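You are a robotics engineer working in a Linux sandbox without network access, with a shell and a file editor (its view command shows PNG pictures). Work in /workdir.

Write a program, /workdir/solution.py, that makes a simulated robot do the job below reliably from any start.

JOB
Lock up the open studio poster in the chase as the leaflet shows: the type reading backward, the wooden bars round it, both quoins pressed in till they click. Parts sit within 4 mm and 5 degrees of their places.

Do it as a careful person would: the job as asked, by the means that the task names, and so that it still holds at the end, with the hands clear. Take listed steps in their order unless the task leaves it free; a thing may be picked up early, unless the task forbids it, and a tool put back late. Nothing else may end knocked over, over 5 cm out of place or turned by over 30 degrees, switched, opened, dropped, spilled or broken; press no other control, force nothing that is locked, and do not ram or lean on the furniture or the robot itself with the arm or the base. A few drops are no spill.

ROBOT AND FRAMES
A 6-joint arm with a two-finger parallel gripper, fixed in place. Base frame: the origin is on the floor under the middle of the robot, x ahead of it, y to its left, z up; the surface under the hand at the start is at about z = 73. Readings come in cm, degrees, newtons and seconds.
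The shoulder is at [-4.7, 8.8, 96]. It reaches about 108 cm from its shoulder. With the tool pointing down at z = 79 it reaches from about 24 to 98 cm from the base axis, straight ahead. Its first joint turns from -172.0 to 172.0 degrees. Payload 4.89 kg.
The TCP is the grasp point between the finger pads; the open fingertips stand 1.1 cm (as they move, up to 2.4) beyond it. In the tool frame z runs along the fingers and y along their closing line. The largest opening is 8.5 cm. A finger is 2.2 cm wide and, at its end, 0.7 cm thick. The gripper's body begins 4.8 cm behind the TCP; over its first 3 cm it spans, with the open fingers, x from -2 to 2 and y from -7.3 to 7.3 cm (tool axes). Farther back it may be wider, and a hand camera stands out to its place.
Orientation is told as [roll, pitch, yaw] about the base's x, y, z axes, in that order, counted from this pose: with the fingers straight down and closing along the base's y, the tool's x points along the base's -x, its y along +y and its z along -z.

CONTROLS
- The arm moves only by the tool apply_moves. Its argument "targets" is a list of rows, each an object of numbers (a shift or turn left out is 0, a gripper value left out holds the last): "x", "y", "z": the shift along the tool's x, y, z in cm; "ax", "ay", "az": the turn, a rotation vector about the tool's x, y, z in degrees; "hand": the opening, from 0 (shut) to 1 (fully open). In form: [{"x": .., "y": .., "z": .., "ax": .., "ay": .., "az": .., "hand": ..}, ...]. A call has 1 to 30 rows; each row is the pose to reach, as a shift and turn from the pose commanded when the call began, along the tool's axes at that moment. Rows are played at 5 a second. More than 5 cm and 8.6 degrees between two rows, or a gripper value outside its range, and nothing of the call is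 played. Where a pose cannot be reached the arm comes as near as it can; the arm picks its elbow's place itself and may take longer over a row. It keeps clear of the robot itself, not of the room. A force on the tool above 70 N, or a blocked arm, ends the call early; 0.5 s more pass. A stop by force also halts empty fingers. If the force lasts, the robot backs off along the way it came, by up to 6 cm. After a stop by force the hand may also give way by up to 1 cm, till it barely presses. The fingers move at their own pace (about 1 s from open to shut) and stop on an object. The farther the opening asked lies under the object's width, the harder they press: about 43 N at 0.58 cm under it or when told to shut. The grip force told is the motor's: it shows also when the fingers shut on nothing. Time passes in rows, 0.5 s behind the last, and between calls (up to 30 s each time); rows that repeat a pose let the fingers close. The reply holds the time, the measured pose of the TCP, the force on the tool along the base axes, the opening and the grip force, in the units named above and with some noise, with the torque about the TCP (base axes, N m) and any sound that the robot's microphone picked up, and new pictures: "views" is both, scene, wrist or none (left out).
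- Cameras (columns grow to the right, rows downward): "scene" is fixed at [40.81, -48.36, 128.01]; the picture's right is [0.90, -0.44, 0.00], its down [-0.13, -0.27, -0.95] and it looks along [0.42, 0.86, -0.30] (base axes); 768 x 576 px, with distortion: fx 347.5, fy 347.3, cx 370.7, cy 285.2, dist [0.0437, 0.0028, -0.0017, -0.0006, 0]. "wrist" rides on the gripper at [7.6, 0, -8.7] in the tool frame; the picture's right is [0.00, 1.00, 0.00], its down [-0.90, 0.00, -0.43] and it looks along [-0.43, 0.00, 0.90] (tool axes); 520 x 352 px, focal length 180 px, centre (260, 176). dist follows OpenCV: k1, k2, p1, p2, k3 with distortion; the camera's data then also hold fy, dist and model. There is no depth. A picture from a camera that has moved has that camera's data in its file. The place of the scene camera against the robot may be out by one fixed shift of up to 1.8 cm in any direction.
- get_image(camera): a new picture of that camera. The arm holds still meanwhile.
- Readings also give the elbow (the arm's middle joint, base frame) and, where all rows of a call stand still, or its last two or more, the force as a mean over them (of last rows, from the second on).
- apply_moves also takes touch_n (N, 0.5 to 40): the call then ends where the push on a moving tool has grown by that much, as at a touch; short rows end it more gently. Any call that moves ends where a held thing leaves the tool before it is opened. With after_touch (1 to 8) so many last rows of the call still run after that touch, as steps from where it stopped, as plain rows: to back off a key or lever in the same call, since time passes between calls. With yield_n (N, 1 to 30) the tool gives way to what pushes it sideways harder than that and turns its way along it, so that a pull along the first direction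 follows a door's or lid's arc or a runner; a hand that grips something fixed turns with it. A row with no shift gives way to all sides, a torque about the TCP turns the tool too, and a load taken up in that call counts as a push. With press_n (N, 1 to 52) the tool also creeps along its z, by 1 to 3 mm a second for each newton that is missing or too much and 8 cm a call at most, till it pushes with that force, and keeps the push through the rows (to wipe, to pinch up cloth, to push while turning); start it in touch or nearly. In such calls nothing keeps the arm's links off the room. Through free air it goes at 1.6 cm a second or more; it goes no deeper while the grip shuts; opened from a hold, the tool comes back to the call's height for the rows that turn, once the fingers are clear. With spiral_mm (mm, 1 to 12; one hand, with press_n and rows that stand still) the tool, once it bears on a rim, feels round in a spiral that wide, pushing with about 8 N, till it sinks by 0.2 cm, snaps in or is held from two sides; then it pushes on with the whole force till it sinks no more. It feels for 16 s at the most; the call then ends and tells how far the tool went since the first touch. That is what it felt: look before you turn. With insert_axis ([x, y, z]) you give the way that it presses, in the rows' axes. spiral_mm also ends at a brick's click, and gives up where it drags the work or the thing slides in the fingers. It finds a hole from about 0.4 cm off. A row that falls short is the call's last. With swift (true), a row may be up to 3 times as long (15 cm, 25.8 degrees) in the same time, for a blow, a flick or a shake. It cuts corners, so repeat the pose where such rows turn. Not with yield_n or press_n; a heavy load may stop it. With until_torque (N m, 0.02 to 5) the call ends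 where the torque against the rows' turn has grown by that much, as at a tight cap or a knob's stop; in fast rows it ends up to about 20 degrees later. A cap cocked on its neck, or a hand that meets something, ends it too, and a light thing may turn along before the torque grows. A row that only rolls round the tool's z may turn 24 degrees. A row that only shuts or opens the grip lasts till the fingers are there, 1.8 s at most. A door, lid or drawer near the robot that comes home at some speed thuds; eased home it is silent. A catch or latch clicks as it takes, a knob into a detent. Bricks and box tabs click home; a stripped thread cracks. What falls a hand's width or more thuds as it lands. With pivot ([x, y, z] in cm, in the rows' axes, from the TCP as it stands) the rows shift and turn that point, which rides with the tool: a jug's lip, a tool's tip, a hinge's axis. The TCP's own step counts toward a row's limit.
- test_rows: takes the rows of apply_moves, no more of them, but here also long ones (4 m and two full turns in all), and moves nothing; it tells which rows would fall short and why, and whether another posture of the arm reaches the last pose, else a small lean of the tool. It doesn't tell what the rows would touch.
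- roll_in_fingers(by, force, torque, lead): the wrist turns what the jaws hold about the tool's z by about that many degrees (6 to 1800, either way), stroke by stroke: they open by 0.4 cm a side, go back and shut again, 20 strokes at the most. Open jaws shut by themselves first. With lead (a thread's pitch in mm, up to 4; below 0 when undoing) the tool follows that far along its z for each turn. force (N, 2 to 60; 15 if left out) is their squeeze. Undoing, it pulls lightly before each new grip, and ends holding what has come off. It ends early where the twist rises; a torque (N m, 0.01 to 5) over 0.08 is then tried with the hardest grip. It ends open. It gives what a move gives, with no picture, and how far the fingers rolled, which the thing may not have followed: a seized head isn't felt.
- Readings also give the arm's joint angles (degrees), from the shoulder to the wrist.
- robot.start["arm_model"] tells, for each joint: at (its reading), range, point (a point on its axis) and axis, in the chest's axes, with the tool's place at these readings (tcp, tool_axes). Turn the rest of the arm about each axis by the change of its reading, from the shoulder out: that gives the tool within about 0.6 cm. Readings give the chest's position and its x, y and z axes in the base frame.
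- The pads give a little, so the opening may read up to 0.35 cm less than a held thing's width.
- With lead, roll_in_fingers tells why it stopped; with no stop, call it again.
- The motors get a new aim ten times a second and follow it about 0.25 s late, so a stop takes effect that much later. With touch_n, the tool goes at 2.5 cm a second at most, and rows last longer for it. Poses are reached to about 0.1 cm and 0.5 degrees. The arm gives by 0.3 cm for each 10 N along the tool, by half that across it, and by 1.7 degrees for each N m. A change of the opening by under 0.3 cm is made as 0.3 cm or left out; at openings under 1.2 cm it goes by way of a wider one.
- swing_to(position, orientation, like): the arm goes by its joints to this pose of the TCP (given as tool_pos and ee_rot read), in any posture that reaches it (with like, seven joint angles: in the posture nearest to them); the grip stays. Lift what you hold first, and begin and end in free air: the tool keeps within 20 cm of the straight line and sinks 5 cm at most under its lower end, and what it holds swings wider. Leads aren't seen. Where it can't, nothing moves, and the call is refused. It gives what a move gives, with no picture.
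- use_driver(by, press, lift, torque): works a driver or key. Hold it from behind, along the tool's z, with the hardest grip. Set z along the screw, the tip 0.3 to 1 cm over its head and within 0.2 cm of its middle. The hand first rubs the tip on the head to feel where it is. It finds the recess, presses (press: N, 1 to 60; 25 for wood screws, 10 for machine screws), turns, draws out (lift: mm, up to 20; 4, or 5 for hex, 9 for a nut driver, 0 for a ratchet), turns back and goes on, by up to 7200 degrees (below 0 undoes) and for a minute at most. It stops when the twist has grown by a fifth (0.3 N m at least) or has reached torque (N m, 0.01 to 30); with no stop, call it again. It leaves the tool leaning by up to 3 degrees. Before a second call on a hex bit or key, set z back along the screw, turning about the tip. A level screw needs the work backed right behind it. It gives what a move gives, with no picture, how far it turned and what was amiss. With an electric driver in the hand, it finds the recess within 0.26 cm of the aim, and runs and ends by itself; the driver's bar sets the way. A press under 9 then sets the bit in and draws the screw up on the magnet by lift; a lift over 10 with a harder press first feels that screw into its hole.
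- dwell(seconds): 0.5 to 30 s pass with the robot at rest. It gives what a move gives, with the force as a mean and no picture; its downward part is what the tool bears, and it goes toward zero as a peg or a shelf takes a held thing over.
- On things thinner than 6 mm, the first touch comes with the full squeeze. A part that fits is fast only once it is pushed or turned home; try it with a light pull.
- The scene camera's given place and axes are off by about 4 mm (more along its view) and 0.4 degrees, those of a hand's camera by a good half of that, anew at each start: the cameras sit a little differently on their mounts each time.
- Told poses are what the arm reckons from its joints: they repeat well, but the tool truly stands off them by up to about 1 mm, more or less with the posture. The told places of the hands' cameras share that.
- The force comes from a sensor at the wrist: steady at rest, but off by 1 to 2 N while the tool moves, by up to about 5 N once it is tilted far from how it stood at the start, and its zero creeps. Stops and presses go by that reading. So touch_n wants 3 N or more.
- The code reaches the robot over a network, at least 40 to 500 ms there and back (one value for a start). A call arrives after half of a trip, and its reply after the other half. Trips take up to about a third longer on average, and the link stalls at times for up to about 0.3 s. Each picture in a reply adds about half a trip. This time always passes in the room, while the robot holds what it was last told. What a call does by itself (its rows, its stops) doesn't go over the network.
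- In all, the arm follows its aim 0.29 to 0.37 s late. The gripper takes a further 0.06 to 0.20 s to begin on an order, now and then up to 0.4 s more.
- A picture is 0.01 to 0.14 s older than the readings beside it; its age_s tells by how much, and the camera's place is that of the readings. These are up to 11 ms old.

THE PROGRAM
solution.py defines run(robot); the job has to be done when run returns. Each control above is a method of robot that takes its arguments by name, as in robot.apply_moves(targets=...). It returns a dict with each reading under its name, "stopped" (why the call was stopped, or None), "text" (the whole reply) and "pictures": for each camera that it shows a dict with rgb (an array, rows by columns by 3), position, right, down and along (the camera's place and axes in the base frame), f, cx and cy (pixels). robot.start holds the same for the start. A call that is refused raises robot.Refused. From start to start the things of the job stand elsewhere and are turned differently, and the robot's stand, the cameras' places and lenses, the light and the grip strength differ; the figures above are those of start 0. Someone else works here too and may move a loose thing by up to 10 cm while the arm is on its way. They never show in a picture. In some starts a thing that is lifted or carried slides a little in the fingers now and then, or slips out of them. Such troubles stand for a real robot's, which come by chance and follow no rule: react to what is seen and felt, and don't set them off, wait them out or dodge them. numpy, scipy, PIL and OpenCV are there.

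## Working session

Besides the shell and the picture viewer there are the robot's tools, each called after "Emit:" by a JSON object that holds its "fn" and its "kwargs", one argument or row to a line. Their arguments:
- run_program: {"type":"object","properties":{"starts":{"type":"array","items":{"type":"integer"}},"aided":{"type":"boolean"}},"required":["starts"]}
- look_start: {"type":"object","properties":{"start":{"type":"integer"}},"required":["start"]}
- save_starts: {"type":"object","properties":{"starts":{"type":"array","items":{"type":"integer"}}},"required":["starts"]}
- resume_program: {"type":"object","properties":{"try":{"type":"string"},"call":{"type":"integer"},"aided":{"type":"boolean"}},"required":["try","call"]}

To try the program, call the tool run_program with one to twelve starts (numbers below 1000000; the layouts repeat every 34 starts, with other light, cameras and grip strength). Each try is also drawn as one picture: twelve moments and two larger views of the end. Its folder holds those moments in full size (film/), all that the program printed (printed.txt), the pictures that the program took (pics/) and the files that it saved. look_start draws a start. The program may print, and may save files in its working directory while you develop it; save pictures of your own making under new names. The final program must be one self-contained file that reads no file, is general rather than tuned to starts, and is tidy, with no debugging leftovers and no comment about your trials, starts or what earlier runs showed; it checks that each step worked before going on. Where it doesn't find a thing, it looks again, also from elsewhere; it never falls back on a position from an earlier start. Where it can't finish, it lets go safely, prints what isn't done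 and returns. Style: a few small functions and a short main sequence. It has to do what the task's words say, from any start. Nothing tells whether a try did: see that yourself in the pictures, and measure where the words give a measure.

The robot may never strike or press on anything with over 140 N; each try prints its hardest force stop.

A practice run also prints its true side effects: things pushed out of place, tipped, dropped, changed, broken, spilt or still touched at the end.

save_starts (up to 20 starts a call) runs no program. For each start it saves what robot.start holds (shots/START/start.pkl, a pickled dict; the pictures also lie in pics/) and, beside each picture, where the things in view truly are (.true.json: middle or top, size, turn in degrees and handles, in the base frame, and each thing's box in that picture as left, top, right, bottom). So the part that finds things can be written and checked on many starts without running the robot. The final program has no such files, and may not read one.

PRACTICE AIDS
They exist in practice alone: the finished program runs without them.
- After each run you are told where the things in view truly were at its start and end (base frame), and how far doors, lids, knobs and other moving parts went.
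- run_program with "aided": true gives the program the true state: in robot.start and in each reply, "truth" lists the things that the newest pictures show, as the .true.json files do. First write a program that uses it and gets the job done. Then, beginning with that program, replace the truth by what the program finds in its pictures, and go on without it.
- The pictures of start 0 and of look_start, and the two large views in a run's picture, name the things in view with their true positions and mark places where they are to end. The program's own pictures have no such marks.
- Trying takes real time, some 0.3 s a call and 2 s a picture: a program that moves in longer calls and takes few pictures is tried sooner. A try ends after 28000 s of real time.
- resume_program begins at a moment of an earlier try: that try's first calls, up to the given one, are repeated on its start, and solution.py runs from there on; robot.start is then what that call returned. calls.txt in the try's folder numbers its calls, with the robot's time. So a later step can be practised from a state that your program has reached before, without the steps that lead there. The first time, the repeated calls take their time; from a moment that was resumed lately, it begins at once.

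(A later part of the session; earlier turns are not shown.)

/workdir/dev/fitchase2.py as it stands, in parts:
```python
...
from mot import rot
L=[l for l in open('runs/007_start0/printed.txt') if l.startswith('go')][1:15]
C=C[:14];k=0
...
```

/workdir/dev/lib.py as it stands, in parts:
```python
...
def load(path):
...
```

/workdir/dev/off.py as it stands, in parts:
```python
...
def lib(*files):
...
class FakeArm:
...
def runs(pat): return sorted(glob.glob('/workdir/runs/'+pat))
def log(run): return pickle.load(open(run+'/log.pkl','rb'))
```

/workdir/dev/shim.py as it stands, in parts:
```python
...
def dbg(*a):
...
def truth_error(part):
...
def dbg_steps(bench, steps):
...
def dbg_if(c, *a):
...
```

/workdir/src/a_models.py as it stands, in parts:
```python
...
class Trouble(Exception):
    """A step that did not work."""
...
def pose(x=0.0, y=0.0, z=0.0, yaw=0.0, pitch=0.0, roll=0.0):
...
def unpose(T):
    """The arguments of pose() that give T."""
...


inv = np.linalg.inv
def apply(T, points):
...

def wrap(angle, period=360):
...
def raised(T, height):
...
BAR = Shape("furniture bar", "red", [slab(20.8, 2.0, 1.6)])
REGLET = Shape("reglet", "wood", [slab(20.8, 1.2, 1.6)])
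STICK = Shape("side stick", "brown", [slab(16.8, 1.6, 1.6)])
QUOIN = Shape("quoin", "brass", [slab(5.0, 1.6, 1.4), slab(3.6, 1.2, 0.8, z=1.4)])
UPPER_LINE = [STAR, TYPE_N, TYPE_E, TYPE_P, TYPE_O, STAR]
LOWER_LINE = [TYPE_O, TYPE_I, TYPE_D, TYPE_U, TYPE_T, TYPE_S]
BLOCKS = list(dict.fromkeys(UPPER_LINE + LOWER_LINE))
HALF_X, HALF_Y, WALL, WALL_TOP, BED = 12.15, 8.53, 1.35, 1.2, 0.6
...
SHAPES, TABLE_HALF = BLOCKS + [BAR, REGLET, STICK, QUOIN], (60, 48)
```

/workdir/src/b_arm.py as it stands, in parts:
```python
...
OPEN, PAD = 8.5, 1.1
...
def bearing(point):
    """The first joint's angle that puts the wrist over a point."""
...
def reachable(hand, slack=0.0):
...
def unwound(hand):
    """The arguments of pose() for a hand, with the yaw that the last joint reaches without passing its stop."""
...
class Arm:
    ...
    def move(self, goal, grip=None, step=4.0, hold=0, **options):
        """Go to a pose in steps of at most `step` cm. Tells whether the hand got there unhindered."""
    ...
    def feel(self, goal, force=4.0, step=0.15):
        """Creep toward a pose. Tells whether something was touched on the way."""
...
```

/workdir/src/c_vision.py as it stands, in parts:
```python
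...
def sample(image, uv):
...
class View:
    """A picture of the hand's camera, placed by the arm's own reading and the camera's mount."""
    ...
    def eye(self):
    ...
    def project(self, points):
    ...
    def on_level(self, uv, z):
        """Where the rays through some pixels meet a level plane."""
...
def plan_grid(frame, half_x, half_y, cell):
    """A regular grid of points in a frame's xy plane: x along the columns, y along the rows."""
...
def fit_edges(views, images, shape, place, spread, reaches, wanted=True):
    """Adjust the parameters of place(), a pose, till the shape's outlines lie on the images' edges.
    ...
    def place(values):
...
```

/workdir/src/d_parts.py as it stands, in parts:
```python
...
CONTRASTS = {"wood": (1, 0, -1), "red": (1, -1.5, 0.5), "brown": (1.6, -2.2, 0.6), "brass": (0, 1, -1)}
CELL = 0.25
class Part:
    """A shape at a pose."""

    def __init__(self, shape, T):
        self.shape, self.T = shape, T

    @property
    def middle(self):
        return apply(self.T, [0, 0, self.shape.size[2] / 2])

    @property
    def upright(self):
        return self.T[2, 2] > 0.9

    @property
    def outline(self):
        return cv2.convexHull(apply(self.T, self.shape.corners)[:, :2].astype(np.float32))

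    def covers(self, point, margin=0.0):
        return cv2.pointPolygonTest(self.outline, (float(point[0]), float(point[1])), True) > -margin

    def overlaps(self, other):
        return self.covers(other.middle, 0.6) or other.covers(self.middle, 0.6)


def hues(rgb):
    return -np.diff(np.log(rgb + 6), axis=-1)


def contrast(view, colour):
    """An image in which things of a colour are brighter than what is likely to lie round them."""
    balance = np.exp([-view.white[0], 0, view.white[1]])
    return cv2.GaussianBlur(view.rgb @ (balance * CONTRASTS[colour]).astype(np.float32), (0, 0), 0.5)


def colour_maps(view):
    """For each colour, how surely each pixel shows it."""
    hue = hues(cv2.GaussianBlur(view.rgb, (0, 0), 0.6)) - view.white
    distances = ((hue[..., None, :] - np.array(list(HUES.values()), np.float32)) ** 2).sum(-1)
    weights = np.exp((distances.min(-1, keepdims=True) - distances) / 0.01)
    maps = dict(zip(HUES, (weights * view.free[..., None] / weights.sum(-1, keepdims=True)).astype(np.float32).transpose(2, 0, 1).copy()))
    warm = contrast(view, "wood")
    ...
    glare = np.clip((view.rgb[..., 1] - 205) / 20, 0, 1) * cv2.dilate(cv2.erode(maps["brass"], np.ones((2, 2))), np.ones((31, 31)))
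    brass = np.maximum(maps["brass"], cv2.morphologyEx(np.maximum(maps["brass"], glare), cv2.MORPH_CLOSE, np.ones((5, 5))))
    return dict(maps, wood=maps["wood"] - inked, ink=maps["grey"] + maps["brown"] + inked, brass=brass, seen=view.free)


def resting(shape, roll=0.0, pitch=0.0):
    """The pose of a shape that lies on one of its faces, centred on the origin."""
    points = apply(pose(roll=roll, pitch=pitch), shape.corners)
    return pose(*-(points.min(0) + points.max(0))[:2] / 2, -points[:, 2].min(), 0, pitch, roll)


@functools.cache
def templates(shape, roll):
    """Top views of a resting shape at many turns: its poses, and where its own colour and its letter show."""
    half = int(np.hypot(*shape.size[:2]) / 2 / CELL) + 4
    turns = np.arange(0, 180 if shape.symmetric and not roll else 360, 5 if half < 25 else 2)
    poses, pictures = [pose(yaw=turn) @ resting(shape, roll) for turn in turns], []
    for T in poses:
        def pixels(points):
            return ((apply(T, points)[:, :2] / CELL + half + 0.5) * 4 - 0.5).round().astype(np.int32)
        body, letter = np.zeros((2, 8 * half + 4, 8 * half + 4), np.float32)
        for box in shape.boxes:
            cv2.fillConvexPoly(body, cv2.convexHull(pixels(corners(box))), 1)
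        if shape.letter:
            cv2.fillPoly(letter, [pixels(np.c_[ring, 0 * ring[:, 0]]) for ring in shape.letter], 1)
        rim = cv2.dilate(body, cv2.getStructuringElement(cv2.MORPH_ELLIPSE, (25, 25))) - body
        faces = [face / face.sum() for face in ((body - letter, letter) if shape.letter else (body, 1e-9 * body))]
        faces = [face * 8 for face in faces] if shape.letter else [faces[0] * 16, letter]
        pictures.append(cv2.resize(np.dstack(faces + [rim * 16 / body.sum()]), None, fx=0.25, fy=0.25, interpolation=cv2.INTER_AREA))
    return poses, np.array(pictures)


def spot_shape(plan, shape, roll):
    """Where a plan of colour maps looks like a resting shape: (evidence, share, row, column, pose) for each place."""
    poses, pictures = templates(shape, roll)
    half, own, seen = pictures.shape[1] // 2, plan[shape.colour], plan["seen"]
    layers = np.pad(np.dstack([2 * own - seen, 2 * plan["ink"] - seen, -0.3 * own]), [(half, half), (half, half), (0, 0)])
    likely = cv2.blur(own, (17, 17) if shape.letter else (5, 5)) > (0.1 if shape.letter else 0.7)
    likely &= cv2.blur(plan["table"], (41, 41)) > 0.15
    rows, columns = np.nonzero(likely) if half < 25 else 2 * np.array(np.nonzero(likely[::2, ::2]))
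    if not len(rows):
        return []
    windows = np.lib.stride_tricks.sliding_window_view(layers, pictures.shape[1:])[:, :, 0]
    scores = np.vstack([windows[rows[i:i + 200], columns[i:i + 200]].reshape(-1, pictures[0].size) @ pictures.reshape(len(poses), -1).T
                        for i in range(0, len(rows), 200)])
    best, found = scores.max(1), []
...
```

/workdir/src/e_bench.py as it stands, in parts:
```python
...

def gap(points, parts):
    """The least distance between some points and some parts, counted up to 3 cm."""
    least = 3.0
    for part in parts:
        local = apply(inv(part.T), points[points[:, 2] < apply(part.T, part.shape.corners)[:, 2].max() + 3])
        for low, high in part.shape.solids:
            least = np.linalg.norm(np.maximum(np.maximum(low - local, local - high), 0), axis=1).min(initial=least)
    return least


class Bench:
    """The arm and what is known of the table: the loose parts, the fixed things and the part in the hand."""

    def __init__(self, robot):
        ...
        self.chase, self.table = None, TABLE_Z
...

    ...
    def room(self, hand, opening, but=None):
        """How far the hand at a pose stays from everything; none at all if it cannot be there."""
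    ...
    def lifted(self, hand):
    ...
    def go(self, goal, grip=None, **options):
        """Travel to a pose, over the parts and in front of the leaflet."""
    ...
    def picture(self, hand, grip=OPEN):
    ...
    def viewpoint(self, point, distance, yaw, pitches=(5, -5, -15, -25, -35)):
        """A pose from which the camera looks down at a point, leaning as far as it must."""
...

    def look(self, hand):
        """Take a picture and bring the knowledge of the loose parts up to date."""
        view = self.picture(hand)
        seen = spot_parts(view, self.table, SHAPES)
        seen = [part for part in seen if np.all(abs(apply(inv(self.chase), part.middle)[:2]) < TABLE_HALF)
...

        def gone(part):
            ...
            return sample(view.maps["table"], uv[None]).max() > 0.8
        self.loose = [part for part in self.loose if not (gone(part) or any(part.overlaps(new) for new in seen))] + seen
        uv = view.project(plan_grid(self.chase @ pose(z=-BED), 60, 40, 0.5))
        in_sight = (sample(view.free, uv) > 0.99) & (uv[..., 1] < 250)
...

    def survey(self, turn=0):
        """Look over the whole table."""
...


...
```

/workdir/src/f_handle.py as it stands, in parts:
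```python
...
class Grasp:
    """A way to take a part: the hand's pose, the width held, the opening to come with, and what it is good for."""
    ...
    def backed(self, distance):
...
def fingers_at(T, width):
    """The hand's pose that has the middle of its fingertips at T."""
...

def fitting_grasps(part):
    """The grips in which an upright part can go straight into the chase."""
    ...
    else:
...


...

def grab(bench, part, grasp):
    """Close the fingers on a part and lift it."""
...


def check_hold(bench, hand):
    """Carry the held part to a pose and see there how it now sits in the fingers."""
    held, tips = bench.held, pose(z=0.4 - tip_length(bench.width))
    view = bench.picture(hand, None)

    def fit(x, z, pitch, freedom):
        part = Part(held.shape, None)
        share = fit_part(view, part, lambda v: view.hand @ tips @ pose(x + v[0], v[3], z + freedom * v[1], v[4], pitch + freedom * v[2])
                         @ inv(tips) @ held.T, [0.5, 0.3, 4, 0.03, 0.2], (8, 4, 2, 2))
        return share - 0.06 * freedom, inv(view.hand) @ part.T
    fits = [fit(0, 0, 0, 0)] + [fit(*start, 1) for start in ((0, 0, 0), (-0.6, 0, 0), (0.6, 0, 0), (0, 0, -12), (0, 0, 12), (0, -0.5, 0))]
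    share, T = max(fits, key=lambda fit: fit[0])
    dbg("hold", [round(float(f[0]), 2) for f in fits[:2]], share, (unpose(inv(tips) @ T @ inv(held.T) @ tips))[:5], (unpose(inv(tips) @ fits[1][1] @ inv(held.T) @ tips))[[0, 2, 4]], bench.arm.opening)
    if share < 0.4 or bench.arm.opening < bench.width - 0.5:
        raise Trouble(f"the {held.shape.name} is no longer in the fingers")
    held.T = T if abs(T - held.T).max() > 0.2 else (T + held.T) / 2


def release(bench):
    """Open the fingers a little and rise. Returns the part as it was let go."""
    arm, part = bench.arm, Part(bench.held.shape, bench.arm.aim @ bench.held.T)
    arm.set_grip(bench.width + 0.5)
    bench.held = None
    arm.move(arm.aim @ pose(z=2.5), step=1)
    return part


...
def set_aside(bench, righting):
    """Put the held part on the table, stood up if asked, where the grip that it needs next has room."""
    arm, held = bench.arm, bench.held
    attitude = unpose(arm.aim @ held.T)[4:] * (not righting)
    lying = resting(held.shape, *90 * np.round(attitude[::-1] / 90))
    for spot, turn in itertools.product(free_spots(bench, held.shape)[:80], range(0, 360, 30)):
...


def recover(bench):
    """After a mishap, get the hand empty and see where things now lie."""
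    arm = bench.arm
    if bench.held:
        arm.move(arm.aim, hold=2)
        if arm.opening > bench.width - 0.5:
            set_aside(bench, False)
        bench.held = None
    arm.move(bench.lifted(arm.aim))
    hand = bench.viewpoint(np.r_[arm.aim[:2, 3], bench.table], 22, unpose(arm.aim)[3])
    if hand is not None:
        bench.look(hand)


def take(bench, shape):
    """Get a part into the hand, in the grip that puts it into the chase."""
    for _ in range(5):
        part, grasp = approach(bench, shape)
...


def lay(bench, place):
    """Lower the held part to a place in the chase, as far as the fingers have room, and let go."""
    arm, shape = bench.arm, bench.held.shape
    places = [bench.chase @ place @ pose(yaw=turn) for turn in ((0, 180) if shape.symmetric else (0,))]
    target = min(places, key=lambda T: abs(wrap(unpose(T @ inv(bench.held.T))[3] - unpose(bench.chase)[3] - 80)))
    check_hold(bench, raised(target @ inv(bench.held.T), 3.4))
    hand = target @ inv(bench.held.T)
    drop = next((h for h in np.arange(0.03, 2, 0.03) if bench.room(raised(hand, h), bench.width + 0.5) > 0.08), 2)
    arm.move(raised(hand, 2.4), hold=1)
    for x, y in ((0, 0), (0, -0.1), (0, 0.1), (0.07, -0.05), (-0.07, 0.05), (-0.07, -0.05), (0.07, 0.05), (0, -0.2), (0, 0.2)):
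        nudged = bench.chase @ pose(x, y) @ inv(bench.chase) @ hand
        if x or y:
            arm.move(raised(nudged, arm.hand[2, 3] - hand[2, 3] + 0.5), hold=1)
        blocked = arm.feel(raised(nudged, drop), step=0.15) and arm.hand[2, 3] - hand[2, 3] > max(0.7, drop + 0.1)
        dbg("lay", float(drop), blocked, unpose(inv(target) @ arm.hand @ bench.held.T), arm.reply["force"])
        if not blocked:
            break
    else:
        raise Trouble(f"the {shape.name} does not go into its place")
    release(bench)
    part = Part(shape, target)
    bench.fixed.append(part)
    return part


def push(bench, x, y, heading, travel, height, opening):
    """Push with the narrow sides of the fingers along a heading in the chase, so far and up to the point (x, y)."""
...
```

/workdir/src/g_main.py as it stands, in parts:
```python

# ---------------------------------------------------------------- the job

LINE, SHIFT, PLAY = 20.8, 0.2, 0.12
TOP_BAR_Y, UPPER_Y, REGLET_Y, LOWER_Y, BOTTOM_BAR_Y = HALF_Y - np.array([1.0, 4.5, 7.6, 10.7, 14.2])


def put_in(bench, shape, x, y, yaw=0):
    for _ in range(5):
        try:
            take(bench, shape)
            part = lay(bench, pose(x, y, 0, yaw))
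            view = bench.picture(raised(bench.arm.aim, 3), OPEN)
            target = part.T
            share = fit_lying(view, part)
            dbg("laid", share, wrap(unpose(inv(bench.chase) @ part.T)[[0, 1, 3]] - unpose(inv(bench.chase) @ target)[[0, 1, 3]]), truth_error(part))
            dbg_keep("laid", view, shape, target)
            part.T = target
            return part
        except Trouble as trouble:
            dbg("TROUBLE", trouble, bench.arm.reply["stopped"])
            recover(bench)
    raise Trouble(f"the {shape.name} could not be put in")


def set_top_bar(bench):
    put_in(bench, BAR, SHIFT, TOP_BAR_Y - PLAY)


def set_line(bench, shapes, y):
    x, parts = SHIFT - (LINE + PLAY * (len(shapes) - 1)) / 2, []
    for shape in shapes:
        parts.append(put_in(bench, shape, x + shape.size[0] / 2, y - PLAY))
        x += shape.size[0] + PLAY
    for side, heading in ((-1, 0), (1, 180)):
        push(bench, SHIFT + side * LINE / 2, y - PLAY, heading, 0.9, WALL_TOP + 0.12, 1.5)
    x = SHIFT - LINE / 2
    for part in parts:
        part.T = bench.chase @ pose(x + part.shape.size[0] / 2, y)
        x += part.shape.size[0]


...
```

View /tmp/m.png

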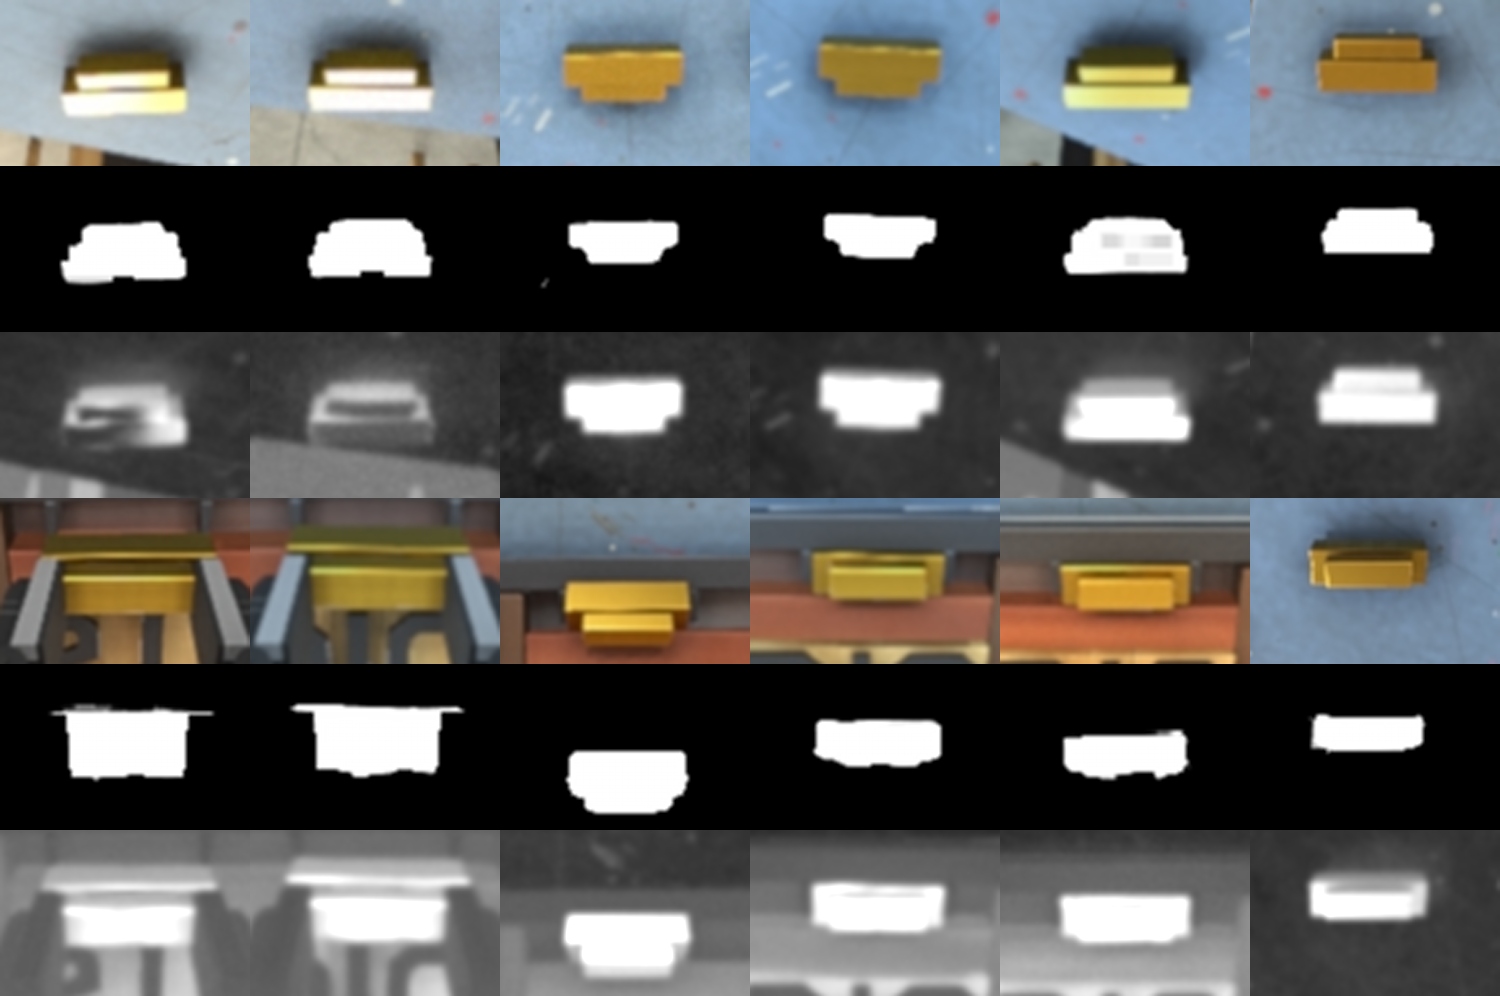

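```bash
cd /workdir; cp -r src src_v012; python - <<'E'
p='src/d_parts.py'; s=open(p).read()
s=s[:s.index('def resting(')]
s=s.replace('''    """A shape at a pose."""

    def __init__(self, shape, T):
        self.shape, self.T = shape, T

    @property
    def middle(self):
        return apply(self.T, [0, 0, self.shape.size[2] / 2])

    @property
    def upright(self):
        return self.T[2, 2] > 0.9

    @property
    def outline(self):
        return cv2.convexHull(apply(self.T, self.shape.corners)[:, :2].astype(np.float32))

    def covers(self, point, margin=0.0):
        return cv2.pointPolygonTest(self.outline, (float(point[0]), float(point[1])), True) > -margin
''','''    """A shape at a pose; `examined` if views from two sides have shown how it lies."""

    def __init__(self, shape, T):
        self.shape, self.T, self.examined = shape, T, False

    @property
    def middle(self):
        return apply(self.T, [0, 0, self.shape.size[2] / 2])

    @property
    def corners(self):
        return apply(self.T, self.shape.corners)

    def lies_on(self, level):
        return abs(self.corners[:, 2].min() - level) < 0.01 and abs(self.T[2, :3]).max() > 0.9999

    def is_at(self, T, distance, angle=4):
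        offset = unpose(inv(T) @ self.T)
        turn = wrap(offset[3], 180 if self.shape.symmetric else 360)
        return np.hypot(*offset[:2]) < distance and abs(offset[2]) < 0.5 and abs(turn) < angle and abs(offset[4:]).max() < 8

    def covers(self, point, margin=0.0):
        outline = cv2.convexHull(self.corners[:, :2].astype(np.float32))
        return cv2.pointPolygonTest(outline, (float(point[0]), float(point[1])), True) > -margin
''')
s=s.replace('''    brass = np.maximum(maps["brass"], cv2.morphologyEx(np.maximum(maps["brass"], glare), cv2.MORPH_CLOSE, np.ones((5, 5))))
''','''    brass = cv2.morphologyEx(np.maximum(maps["brass"], glare), cv2.MORPH_CLOSE, np.ones((5, 5)))
''')
s=s.replace('''    return cv2.GaussianBlur(view.rgb @ (balance * CONTRASTS[colour]).astype(np.float32), (0, 0), 0.5)''','''    image = view.rgb @ (balance * CONTRASTS[colour]).astype(np.float32)
    return cv2.GaussianBlur(image + 40 * view.maps["brass"] if colour == "brass" else image, (0, 0), 0.5)''')
s+='''def resting(shape, roll=0.0, pitch=0.0):
    """The pose of a shape that lies on one of its faces, centred on the origin."""
    points = apply(pose(roll=roll, pitch=pitch), shape.corners)
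    return pose(*-(points.min(0) + points.max(0))[:2] / 2, -points[:, 2].min(), 0, pitch, roll)


def attitudes(shape, rare):
    """The rolls and pitches with which a shape is likely to lie or, if `rare`, can lie at all."""
    if shape is QUOIN:
        return [(0, 0), (90, 0)] + [(180, 0)] * rare
    return [(0, 0)] + [(90, 0), (-90, 0), (0, 90), (0, -90), (180, 0)] * (rare and shape in BLOCKS)


@functools.cache
def templates(shape, attitude):
    """Top views of a resting shape at many turns: its poses, and where its own colour, its letter and its surroundings show."""
    half, upright = int(np.hypot(*shape.size[:2]) / 2 / CELL) + 4, attitude == (0, 0)
    turns = np.arange(0, 180 if shape.symmetric and upright else 360, 5 if half < 25 else 2)
    poses, pictures = [pose(yaw=turn) @ resting(shape, *attitude) for turn in turns], []
    for T in poses:
        def pixels(points):
            return ((apply(T, points)[:, :2] / CELL + half + 0.5) * 4 - 0.5).round().astype(np.int32)
        body, letter = np.zeros((2, 8 * half + 4, 8 * half + 4), np.float32)
        for box in shape.boxes:
            cv2.fillConvexPoly(body, cv2.convexHull(pixels(corners(box))), 1)
        faces = [16 * body / body.sum(), letter]
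        if shape.letter and upright:
            cv2.fillPoly(letter, [pixels(np.c_[ring, 0 * ring[:, 0]]) for ring in shape.letter], 1)
            faces = [8 * face / face.sum() for face in (body - letter, letter)]
        rim = cv2.dilate(body, cv2.getStructuringElement(cv2.MORPH_ELLIPSE, (25, 25))) - body
        pictures.append(cv2.resize(np.dstack(faces + [rim * 16 / body.sum()]), None, fx=0.25, fy=0.25, interpolation=cv2.INTER_AREA))
    return poses, np.array(pictures)


def spot_shape(plan, shape, attitude):
    """Where a plan of colour maps looks like a resting shape: (score, row, column, pose) for each place."""
    poses, pictures = templates(shape, attitude)
    half, own, seen = pictures.shape[1] // 2, plan[shape.colour], plan["seen"]
    layers = np.pad(np.dstack([2 * own - seen, 2 * plan["ink"] - seen, -0.3 * own]), [(half, half), (half, half), (0, 0)])
    likely = plan["searched"] & (cv2.blur(own, (17, 17) if shape.letter else (5, 5)) > (0.1 if shape.letter else 0.7))
    rows, columns = np.nonzero(likely) if half < 25 else 2 * np.array(np.nonzero(likely[::2, ::2]))
    if not len(rows):
        return []
    windows = np.lib.stride_tricks.sliding_window_view(layers, pictures.shape[1:])[:, :, 0]
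    scores = np.vstack([windows[rows[i:i + 200], columns[i:i + 200]].reshape(-1, pictures[0].size) @ pictures.reshape(len(poses), -1).T
                        for i in range(0, len(rows), 200)])
    best, found = scores.max(1), []
    while best.max() > 0.25:
        i = best.argmax()
        found.append((best[i], rows[i], columns[i], poses[scores[i].argmax()]))
        best[np.hypot(rows - rows[i], columns - columns[i]) < 6] = 0
    return found


def guess_parts(view, level, shapes, near=None):
    """Rough poses, with scores, of parts that lie on a level: on the open table or, any way up, within (point, radius)."""
    reach = 1.2 * (view.eye[2] - level)
    grid = plan_grid(pose(*view.hand[:2, 3], level + 1.6), reach, reach, CELL)
    uv = view.project(grid)
    plan = {name: sample(image, uv) for name, image in view.maps.items()}
    plan["searched"] = np.linalg.norm((grid - near[0])[..., :2], axis=2) < near[1] if near else cv2.blur(plan["table"], (41, 41)) > 0.15
    guesses = []
    for shape in shapes:
        for attitude in attitudes(shape, bool(near)):
            for score, row, column, T in spot_shape(plan, shape, attitude):
                height = 2.2 if shape.letter and attitude == (0, 0) else Part(shape, T).middle[2] + 0.2
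                x, y, _ = view.on_level(uv[row, column][None], level + height)[0]
                if np.hypot(x - view.eye[0], y - view.eye[1]) < reach:
                    guesses.append((score, Part(shape, pose(x, y, level) @ T)))
    return sorted(guesses, key=lambda guess: -guess[0])


def fit_part(views, part, place, spread, reaches=(5, 3, 2), wanted=True):
    """Sharpen a part's pose by its edges. Returns the share of its outline that was found."""
    images = [contrast(view, part.shape.colour) for view in views]
    part.T, share = fit_edges(views, images, part.shape, place, np.array(spread), reaches, wanted)
    return share


def fit_lying(views, part, **options):
    """Shift and turn a part on its level."""
    spot = pose(*part.middle)
    rest = inv(spot) @ part.T
    return fit_part(views, part, lambda v: spot @ pose(v[0], v[1], 0, v[2]) @ rest, [1, 1, 6], **options)


def fit_freely(views, part):
    """Shift, lift, turn and tilt a part."""
    spot = pose(*part.middle)
    rest = inv(spot) @ part.T
    return fit_part(views, part, lambda v: spot @ pose(*v) @ rest, [1, 1, 1, 6, 8, 8], (8, 6, 4, 3, 2))


def best_apart(scored, least):
    """The parts with the best scores, leaving out those that would take the same room."""
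    parts = []
    for score, part in sorted(scored, key=lambda pair: -pair[0]):
        if score > least and not any(other.overlaps(part) for other in parts):
            parts.append(part)
    return parts


def spot_parts(view, level):
    """The parts that a picture shows lying on a level."""
    fitted = []
    for score, part in guess_parts(view, level, SHAPES):
        if sum(other.overlaps(part) for _, other in fitted) < 4:
            fitted.append((fit_lying([view], part) + score / 2, part))
    return best_apart(fitted, 0.8)


def locate_parts(views, shape, near, table, fixed):
    """The loose parts of a shape that views from several sides show within (point, radius), however and on whatever they lie."""
    fitted = []
    for view, lift in itertools.product(views, (0, 1.4, 2.8)):
        guesses = [guess for guess in guess_parts(view, table + lift, [shape], near)
                   if not any(thing.shape is shape and guess[1].is_at(raised(thing.T, lift - BED), 1.5, 10) for thing in fixed)]
        for rank, (_, guess) in enumerate(guesses[:8]):
            if not lift:
                part = Part(shape, guess.T)
                fitted.append((fit_lying(views, part) + 0.1, part))
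            for pitch, roll in ((0, 0), (20, 0), (-20, 0), (0, 20), (0, -20))[:5 if lift == 1.4 and rank < 2 else 1]:
                part = Part(shape, guess.T @ pose(pitch=pitch * min(1, 6 / shape.size[0]), roll=roll))
                fitted.append((fit_freely(views, part), part))
    dbg("fits", [(round(float(s), 2), unpose(p.T).round(1).tolist()) for s, p in sorted(fitted, key=lambda f: -f[0])[:3]])
    return best_apart([(score, part) for score, part in fitted
                       if part.corners[:, 2].min() > table - 0.4 and gap(part.middle[None], fixed) > 0.2], 0.45)
'''
s=s.replace('''def hues(rgb):''','''def gap(points, parts):
    """The least distance between some points and some parts, counted up to 3 cm."""
    least = 3.0
    for part in parts:
        local = apply(inv(part.T), points[points[:, 2] < part.corners[:, 2].max() + 3])
        for low, high in part.shape.solids:
            least = np.linalg.norm(np.maximum(np.maximum(low - local, local - high), 0), axis=1).min(initial=least)
    return least


def hues(rgb):''')
open(p,'w').write(s)

p='src/e_bench.py'; s=open(p).read()
s=s[:s.index('def gap(')]+s[s.index('class Bench'):]
s=s.replace('spot_parts(view, self.table, SHAPES)','spot_parts(view, self.table)')
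s=s.replace('''        self.loose = [part for part in self.loose if not (gone(part) or any(part.overlaps(new) for new in seen))] + seen
''','''        self.loose = [part for part in self.loose if not gone(part)]
        self.note(seen)
''')
s=s.replace('''    def look(self, hand):''','''    def note(self, parts):
        self.loose = [old for old in self.loose if not any(old.overlaps(part) for part in parts)] + parts

    def look(self, hand):''')
s=s.replace('''    def survey(self, turn=0):''','''    def examine(self, shape, point, radius):
        """Look from two sides for parts of a shape round a point."""
        point = np.r_[point[:2], self.table + 1]
        hands = [self.viewpoint(point, 18 + radius / 3, bearing(point) + turn, [pitch])
                 for turn in range(-120, 121, 30) for pitch in (25, 5, -18)]
        pairs = itertools.combinations([hand for hand in hands if hand is not None], 2)

        def merit(pair):
            eyes, yaws = [(hand @ self.mount)[:3, 3] for hand in pair], [unwound(hand)[3] for hand in (self.arm.aim, *pair)]
            return np.linalg.norm(eyes[0] - eyes[1]) - abs(np.diff(yaws)).sum() / 50
        views = [self.picture(hand) for hand in max(pairs, key=merit, default=[])]
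        found = locate_parts(views, shape, (point, radius), self.table, self.fixed)
        dbg("examine", shape.name, [unpose(inv(self.chase) @ p.T).round(1).tolist() for p in found], [truth_error(p) for p in found])
        for part in found:
            part.examined = True
        self.note(found)

    def survey(self, turn=0):''')
open(p,'w').write(s)

p='src/f_handle.py'; s=open(p).read()
def cut(s,a,b,new): return s[:s.index(a)]+new+s[s.index(b):]
s=cut(s,'def fitting_grasps','def grab(','''def side_frames(part):
    """Frames in the middle of a part's lowest face, one toward each side, each with the part's size along its axes."""
    axes, frame = part.T[:3, :3].T, np.eye(4)
    k = abs(axes[:, 2]).argmax()
    up = axes[k] * np.sign(axes[k, 2])
    frame[:3, :3] = np.c_[axes[k - 1], np.cross(up, axes[k - 1]), up]
    for turned in (frame @ pose(yaw=turn) for turn in (0, 90, 180, 270)):
        local = apply(inv(turned), part.corners)
        if np.ptp(local[:, 1]) < 7:
            yield turned @ pose(*(local.min(0) + local.max(0))[:2] / 2, local[:, 2].min()), np.ptp(local, axis=0)


def fitting_grasps(part, purpose):
    """The grips in which an upright part can go straight into the chase."""
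    shape = part.shape
    if shape is QUOIN:
        width, tip = 3.6, pose(z=1.68, yaw=90)
    elif shape is STICK:
        width, tip = 1.6, pose(x=1.46, z=1.0)
    else:
        width, tip = shape.size[1], pose(z=1.2 if shape.letter else 0.6 if shape is REGLET else 1.0)
    return [Grasp(fingers_at(part.T @ pose(yaw=turn) @ tip, width), width, purpose, 0) for turn in (0, 180) if part.T[2, 2] > 0.7]


def righting_grasps(part):
    """The grips in which tilting the hand rolls a part over by a quarter turn, toward standing upright."""
    return [Grasp(fingers_at(frame @ pose(length / 2 - 1.17, 0, height / 2 - 0.18, pitch=-25), width), width, "right", 0)
            for frame, (length, width, height) in side_frames(part) if -frame[:3, 0] @ part.T[:3, 2] > part.T[2, 2] + 0.5]


def fetching_grasps(part):
    """Grips, also leaning and shallow ones, that do to carry a part to a handier spot."""
    grasps = []
    for frame, (length, width, height) in side_frames(part):
        for slide, pitch, roll in itertools.product((0, -4, 4) if length > 10 else (0,), range(-30, 51, 10), (0, -12, 12)):
            lowest = 0.4 + PAD * np.sin(np.radians(abs(pitch))) + width * abs(roll) / 90
            for z in np.arange(lowest, max(lowest + 0.1, height - 0.25), 0.43):
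                tip = pose(slide - 0.4 * np.sin(np.radians(pitch)), 0, z, 0, pitch, roll)
                cost = 10 + abs(pitch) / 10 + abs(slide) + abs(roll) / 2 + 3 * (z - lowest)
                grasps.append(Grasp(fingers_at(frame @ tip, width), width, "fetch", cost))
    return grasps


def plan_grasp(bench, part, fetch=True):
    """The best grip for which there is reach and room, or None."""
    grasps = fitting_grasps(part, "fit") + righting_grasps(part) if part.lies_on(bench.table) else fitting_grasps(part, "fetch")
    grasps += fetching_grasps(part) if fetch else []
    for grasp in grasps:
        grasp.cost += abs(wrap(unpose(grasp.hand)[3] - bearing(part.middle))) / 200
    for grasp in sorted(grasps, key=lambda grasp: grasp.cost):
        if reachable(grasp.hand) and reachable(bench.lifted(grasp.hand)) and bench.room(grasp.backed(7), OPEN, part) > 0.3:
            for grasp.opening, needed in ((grasp.width + 1.4, 0.3), (grasp.width + 0.6, 0.06)):
                if all(bench.room(grasp.backed(d), grasp.opening, part) > needed for d in (0, 1.5, 3)):
                    return grasp


def confirm(bench, part, grasp):
    """Hover over a part and look. Returns it as it now shows with a fresh grasp, if that is much the same as before."""
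    view, seen = bench.look(grasp.backed(7))
    bench.loose = [other for other in bench.loose if other is not part]
    if part.examined and fit_lying([view], part) > 0.45:
        seen = [part]
        bench.note(seen)
    for found in (found for found in seen if found.shape is part.shape and (found.examined or found.shape is not QUOIN)):
        fresh = plan_grasp(bench, found)
        if fresh and abs(fresh.hand - grasp.hand)[:3, 3].max() < 1.5 and abs(fresh.hand - grasp.hand)[:3, :3].max() < 0.2:
            return found, fresh
    dbg("not confirmed", part.shape.name, [(p.shape.name, *unpose(inv(bench.chase) @ p.T)[[0, 1, 3, 5]].round(1).tolist()) for p in seen if np.linalg.norm(p.middle - grasp.hand[:3, 3]) < 15])


def approach(bench, shape):
    """Get the hand over a part of this shape, first of all one that lies on other things. Returns the part and its grasp."""
    def effort(plan):
        part, grasp = plan
        return grasp.cost + np.linalg.norm(part.middle - bench.arm.aim[:3, 3]) / 10 + 100 * part.lies_on(bench.table) - 20 * part.examined
    turns = [0, -25, 25]
    for _ in range(14):
        plans = [(part, plan_grasp(bench, part)) for part in bench.loose if part.shape is shape]
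        part, grasp = min((plan for plan in plans if plan[1]), key=effort, default=(None, None))
        if part is None and not turns:
            break
        if part is None:
            bench.survey(turns.pop())
        elif shape is QUOIN and not part.examined:
            bench.loose.remove(part)
            bench.examine(shape, part.middle, 4)
        elif confirmed := confirm(bench, part, grasp):
            return confirmed
    raise Trouble(f"no {shape.name} was found within reach")


''')
s=cut(s,'def check_hold','def release(','''def check_hold(bench, hand):
    """Carry the held part to a pose and see there how it sits in the fingers: as it was taken, or slid down them."""
    held, view = bench.held, bench.picture(hand, None)

    def fit(axis, start):
        part = Part(held.shape, None)
        share = fit_part([view], part, lambda v: view.hand @ pose(y=v[1], yaw=v[2], **{axis: start + v[0]}) @ held.T,
                         [0.5, 0.03, 0.2], (7, 4, 2, 2))
        return share, inv(view.hand) @ part.T @ inv(held.T)
    share, shift = fit("x", 0)
    slid_share, slide = max(fit("z", 0), fit("z", -0.6), key=lambda result: result[0])
    dbg("hold", float(share), unpose(shift)[[0, 1, 3]], float(slid_share), unpose(slide)[1:4], bench.arm.opening)
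    if bench.arm.opening < bench.width - 0.5:
        raise Trouble(f"the {held.shape.name} is no longer in the fingers")
    if slid_share > max(0.4, share - 0.03) and -0.9 < slide[2, 3] < -0.2:
        held.T = slide @ held.T
    elif share > 0.4 and abs(shift[0, 3]) < 0.22:
        held.T = pose(*unpose(shift) / 2) @ held.T
    else:
        raise Trouble(f"the {held.shape.name} has shifted in the fingers")


''')
s=s.replace('''    attitude = unpose(arm.aim @ held.T)[4:] * (not righting)
''','''    attitude = unpose(arm.aim @ pose(pitch=90 * righting) @ held.T)[4:]
''')
s=cut(s,'def recover','def take(','''def recover(bench):
    """After a mishap, get the hand empty and see where things now lie."""
    arm, lost = bench.arm, None
    arm.move(arm.aim, hold=2)
    if bench.held and arm.opening > bench.width - 0.5:
        set_aside(bench, False)
    elif bench.held:
        lost, bench.held = Part(bench.held.shape, arm.aim @ bench.held.T), None
    arm.move(raised(bench.lifted(arm.aim), 2))
    hand = bench.viewpoint(np.r_[arm.aim[:2, 3], bench.table], 22, unpose(arm.aim)[3])
    if hand is not None:
        bench.look(hand)
    if lost:
        bench.examine(lost.shape, lost.middle, 11)


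''')
s=cut(s,'def lay(','def push(','''def lay(bench, place):
    """Lower the held part to a place in the chase, as far as the fingers have room, and let go."""
    arm, shape = bench.arm, bench.held.shape
    places = [place @ pose(yaw=turn) for turn in ((0, 180) if shape.symmetric else (0,))]
    target = min(places, key=lambda T: abs(wrap(unpose(T @ inv(bench.held.T))[3] - unpose(bench.chase)[3] - 80)))
    check_hold(bench, raised(target @ inv(bench.held.T), 3.4))
    hand = target @ inv(bench.held.T)
    drop = next((h for h in np.arange(0.03, 2, 0.03) if bench.room(raised(hand, h), bench.width + 0.5) > 0.08), 2)
    arm.move(raised(hand, 2.4), hold=1)
    for x, y in ((0, 0), (0, -0.1), (0, 0.1), (0.07, -0.05), (-0.07, 0.05), (-0.07, -0.05), (0.07, 0.05), (0, -0.2), (0, 0.2)):
        nudged = bench.chase @ pose(x, y) @ inv(bench.chase) @ hand
        if x or y:
            arm.move(raised(nudged, arm.hand[2, 3] - hand[2, 3] + 0.5), hold=1)
        blocked = arm.feel(raised(nudged, drop), step=0.15) and arm.hand[2, 3] - hand[2, 3] > max(0.7, drop + 0.1)
        dbg("lay", float(drop), blocked, unpose(inv(target) @ arm.hand @ bench.held.T), arm.reply["force"])
        if arm.opening < bench.width - 0.5:
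            break
        if not blocked:
            return release(bench)
    raise Trouble(f"the {shape.name} does not go into its place")


''')
s=s.replace('''    """Open the fingers a little and rise. Returns the part as it was let go."""
    arm, part = bench.arm, Part(bench.held.shape, bench.arm.aim @ bench.held.T)
''','''    """Open the fingers a little and rise."""
    arm = bench.arm
''').replace('''    arm.move(arm.aim @ pose(z=2.5), step=1)
    return part
''','''    arm.move(arm.aim @ pose(z=2.5), step=1)
''')
s+='''

def tap(bench, part, x, y):
    """Touch the top of a part with the shut fingers. Returns how much higher it stands than it should."""
    top = apply(part.T, [x, y, part.shape.corners[:, 2].max()])
    top = fingers_at(pose(*top, unpose(bench.arm.aim)[3]), 0)
    bench.go(raised(top, 2.2), 0, hold=3)
    bench.arm.feel(raised(top, -0.7))
    dbg("top", unpose(inv(top) @ bench.arm.hand)[:3], bench.arm.reply["force"])
    return bench.arm.hand[2, 3] - top[2, 3]
'''
open(p,'w').write(s)

open('src/g_main.py','w').write('''

# ---------------------------------------------------------------- the job

LINE, SHIFT, PLAY, LEAD = 20.8, 0.2, 0.12, 0.18
TOP_BAR_Y, UPPER_Y, REGLET_Y, LOWER_Y, BOTTOM_BAR_Y = HALF_Y - np.array([1.0, 4.5, 7.6, 10.7, 14.2])


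def shows_in_place(view, part):
    seen = Part(part.shape, part.T)
    share = fit_lying([view], seen, wanted=part.shape.signs < 0 if part.shape.letter else True)
    dbg_if(share < 0.6 or not seen.is_at(part.T, 0.17, 1.5), "laid", float(share), unpose(inv(part.T) @ seen.T)[[0, 1, 3]], part.shape.name)
    return share > 0.4 and seen.is_at(part.T, 0.35)


def seen_seated(bench, part):
    return shows_in_place(bench.picture(raised(bench.arm.aim, 3), OPEN), part)


def felt_seated(bench, stick):
    outward = np.sign(apply(inv(stick.T), bench.chase[:3, 3])[1]) * -0.45
    return abs(tap(bench, stick, 1.46, outward)) < 0.3


def pressed_home(bench, quoin):
    """Press a quoin down till it clicks."""
    arm = bench.arm
    if not -0.2 < tap(bench, quoin, 0, 0) < 0.45:
        return False
    floor = arm.aim[2, 3] - 2.5
    while not arm.reply.get("heard") and arm.reply["force"][2] < 52 and arm.aim[2, 3] > floor:
        arm.move(raised(arm.aim, -0.25), hold=2)
    dbg("press", arm.reply["force"], arm.reply.get("heard"))
    clicked = bool(arm.reply.get("heard"))
    arm.move(raised(arm.hand, 2))
    return clicked


def put_in(bench, shape, x, y, yaw=0, seated=seen_seated):
    """Bring a part of this shape to a place in the chase, taking it up again till it sits there."""
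    part = Part(shape, bench.chase @ pose(x, y, 0, yaw))
    for _ in range(6):
        try:
            there = [other for other in bench.loose if other.shape is shape and other.is_at(part.T, 0.35)]
            if there:
                bench.go(bench.lifted(fitting_grasps(part, "fit")[0].hand), OPEN)
                bench.loose.remove(there[0])
            else:
                take(bench, shape)
                lay(bench, part.T)
            if seated(bench, part):
                bench.fixed.append(part)
                return part
            dbg("TROUBLE not seated", shape.name)
            bench.examine(shape, part.middle, 6)
        except Trouble as trouble:
            dbg("TROUBLE", trouble, (bench.arm.reply["stopped"] or "")[:60])
            recover(bench)
    raise Trouble(f"the {shape.name} could not be put in")


def type_in_place(bench):
    """Look whether every block that is set stands where it should, from a second side if need be."""
    doubtful = [part for part in bench.fixed if part.shape.letter]
    for turn in (90, 20, 160):
        view = bench.picture(bench.viewpoint(apply(bench.chase, [0, 0, 0]), 20, unpose(bench.chase)[3] + turn))
        doubtful = [part for part in doubtful if not shows_in_place(view, part)]
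        if not doubtful:
            return True
    return False


def close_up(bench, *pushes):
    """Push the parts together till the type shows where it should then be."""
    for _ in range(3):
        for arguments in pushes:
            push(bench, *arguments)
        if type_in_place(bench):
            return
    raise Trouble("the type does not close up")


def shift(bench, parts, x, y):
    for part in parts:
        part.T = bench.chase @ pose(x, y) @ inv(bench.chase) @ part.T


def set_top_bar(bench):
    put_in(bench, BAR, SHIFT, TOP_BAR_Y - PLAY)


def set_line(bench, shapes, y):
    """Lay the blocks with room between them for the fingers' width, then push them together from both ends."""
    widths = np.array([shape.size[0] for shape in shapes])
    places = SHIFT + np.cumsum(widths) - (widths + LINE) / 2
    slack = np.cumsum(np.maximum(PLAY, PLAY + PAD + 0.1 - widths / 2))
    slack -= (slack[0] + slack[-1]) / 2
    parts = [put_in(bench, shape, x, y) for shape, x in zip(shapes, places + slack)]
    for part, x in zip(parts, slack):
        shift(bench, [part], -x, 0)
    close_up(bench, *[(SHIFT + side * LINE / 2, y, heading, slack[-1] + 0.55, WALL_TOP + 0.12, 1.5) for side, heading in ((-1, 0), (1, 180))])
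    return parts


def set_upper_line(bench):
    set_line(bench, UPPER_LINE, UPPER_Y - PLAY - LEAD)


def set_reglet(bench):
    reglet = put_in(bench, REGLET, SHIFT, REGLET_Y - 2)
    shift(bench, [reglet], 0, 2)
    shift(bench, bench.fixed[1:-1], 0, PLAY)
    shift(bench, bench.fixed[2:-1], 0, LEAD)
    close_up(bench, (0, REGLET_Y - 0.6 + 0.05, 90, 2.8, 0.25, OPEN))


def set_lower_line(bench):
    set_line(bench, LOWER_LINE, LOWER_Y - LEAD)


def set_bottom_bar(bench):
    bar = put_in(bench, BAR, SHIFT, BOTTOM_BAR_Y - 0.33)
    shift(bench, [bar], 0, 0.33)
    shift(bench, bench.fixed[-7:-1], 0, LEAD)
    close_up(bench, (0, BOTTOM_BAR_Y - 1 + 0.05, 90, 0.9, WALL_TOP + 0.1, OPEN))


def set_sticks(bench):
    put_in(bench, STICK, -(HALF_X + LINE / 2 - SHIFT) / 2, 0, 90, felt_seated)
    shift(bench, bench.fixed[1:-1], 1.6 + LINE / 2 - HALF_X - SHIFT, 0)
    close_up(bench, *[(1.6 + LINE - HALF_X - 0.05, y, 180, 0.9, WALL_TOP + 0.1, 4.4) for y in (UPPER_Y, LOWER_Y)])
    put_in(bench, STICK, HALF_X - 0.95, 0, 90, felt_seated)


def set_quoins(bench):
    for x in (-6, 6):
        put_in(bench, QUOIN, x, (BOTTOM_BAR_Y - 1 - HALF_Y) / 2, 0, pressed_home)


def check_forme(bench):
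    if not type_in_place(bench):
        raise Trouble("the type has shifted")


def let_go(bench):
    """Put down what the hand holds and raise the hand clear."""
    arm = bench.arm
    if bench.held:
        try:
            set_aside(bench, False)
        except Trouble:
            arm.feel(raised(arm.aim, -8), step=0.4)
            release(bench)
    arm.move(raised(arm.aim, 6))


STEPS = [find_chase, find_leaflet, Bench.survey, set_top_bar, set_upper_line, set_reglet, set_lower_line, set_bottom_bar, set_sticks,
         set_quoins, check_forme]


def run(robot):
    bench = Bench(robot)
    for step in dbg_steps(bench, STEPS):
        try:
            step(bench)
        except Trouble as trouble:
            let_go(bench)
            print(f"Stopped: {trouble}. Not done:", ", ".join(left.__name__.replace("_", " ") for left in STEPS[STEPS.index(step):]))
            return
    print("The forme is locked up.")
''')
E
./build.sh; cat > dev/rep.py <<'E'
from off import *
import re
for run in sys.argv[1:]:
    L=log(run); print('==',run,len(L),'calls',open(run+'/printed.txt').read().strip().replace('\n',' | ')[:200])
    last=''; nl=0
    for l in open(run+'/dbg.txt'):
        w=l.split()
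        if len(w)<2: continue
        if w[1]=='grab': last=' '.join(w[2:4])
        nums=[float(x) for x in re.findall(r'-?\d+\.\d*',l)]
        show=w[1] in('TROUBLE','not','FINAL','NOTE','laid') or not l.startswith('[') or 'False\n' in l and w[1]=='detour'
        if w[1]=='survey': show=w[2]!='19'; l=l.replace("'",'').replace(',','')
        if w[1]=='top': show=not -0.1<nums[2]<0.3
        if w[1]=='press': show='snap' not in l
        if w[1]=='examine': show=w[2]!='quoin' or len(nums)<6 or abs(nums[4])>0.1 or abs(nums[5])%90>0.1
        if w[1]=='hold': show=nums[0]<0.5 or abs(nums[1])>0.16 or (nums[6]<-0.2 and nums[4]>nums[0]-0.03)
        if w[1]=='lay': show=w[3]=='True' or nums[0]>1.45; l=' '.join(l.split('] [')[0].split())
        if w[1]=='push': show='True' in l
        if show: print(' '.join(l.split())[:150], '<'+last+'>' if w[1] in('hold','lay') else '')
    for i,(n,k,o) in enumerate(L):
        if o.get('heard') and o['heard']!='snap': print('  heard',i,o['heard'])
        if 'out of reach' in o['text']: print('  reach',i)
E
cat > dev/ex.py <<'E'
from off import *
import time
G=lib('a_models.py','b_arm.py','c_vision.py','d_parts.py'); G['dbg']=lambda *a:print(*a); globals().update(G)
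run=runs(sys.argv[1])[0]; L=log(run); st=pickle.load(open(run+'/state9.pkl','rb'))[1]
vs=[]
for i in sys.argv[2].split(','):
    v=View(FakeArm(G,L[int(i)][2]),st['mount']); v.white=st['white']; v.maps=colour_maps(v); vs.append(v)
p=apply(vs[0].hand,[0,0,-9]); t=time.time()
print([unpose(q.T).round(1) for q in locate_parts(vs,QUOIN,(p,4),st['table'],[])],time.time()-t)
print([(q.shape.name,unpose(q.T).round(1)) for v in vs for q in spot_parts(v,st['table']) if np.linalg.norm(q.middle-p)<4])
E
cd dev; python ex.py 012_start4 339,306;  python ex.py 012_start5 294,301; python ex.py 012_start3 358,367
```

```text
fits [(0.72, [61.3, 21.5, 73.6, 145.3, 0.5, 80.8]), (0.72, [61.3, 21.5, 73.5, 145.4, 0.5, 80.2]), (0.71, [61.3, 21.5, 73.5, 143.7, -1.4, 72.1])]
[array([ 61.3,  21.5,  73.6, 145.3,   0.5,  80.8])] 1.048816442489624
[('quoin', array([ 61.3,  21.7,  73.8, 143.9,  -0. ,  90. ]))]
fits [(0.74, [58.3, 16.9, 73.5, 171.6, -1.7, 73.3]), (0.66, [58.3, 18.3, 73.2, 176.8, -10.5, -11.0]), (0.64, [58.4, 17.8, 73.0, 173.4, -0.0, 0.0])]
[array([ 58.3,  16.9,  73.5, 171.6,  -1.7,  73.3])] 1.031754493713379
[]
fits [(0.79, [69.5, 4.1, 72.9, 154.0, -4.2, 98.0]), (0.78, [69.5, 4.1, 72.9, 154.6, -3.8, 99.4]), (0.77, [70.2, 5.4, 74.6, 160.2, 0.5, 153.5])]
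[array([ 70.1,   5.1,  73.8, 160.9,  -0. ,  90. ]), array([ 71.2,   8.6,  75.7, 161.9,   2.1,  36. ])] 1.4251937866210938
[('quoin', array([ 70.1,   5.1,  73.8, 157.2,  -0. ,  90. ])), ('quoin', array([ 70.1,   5.1,  73.8, 165.3,  -0. ,  90. ]))]
```

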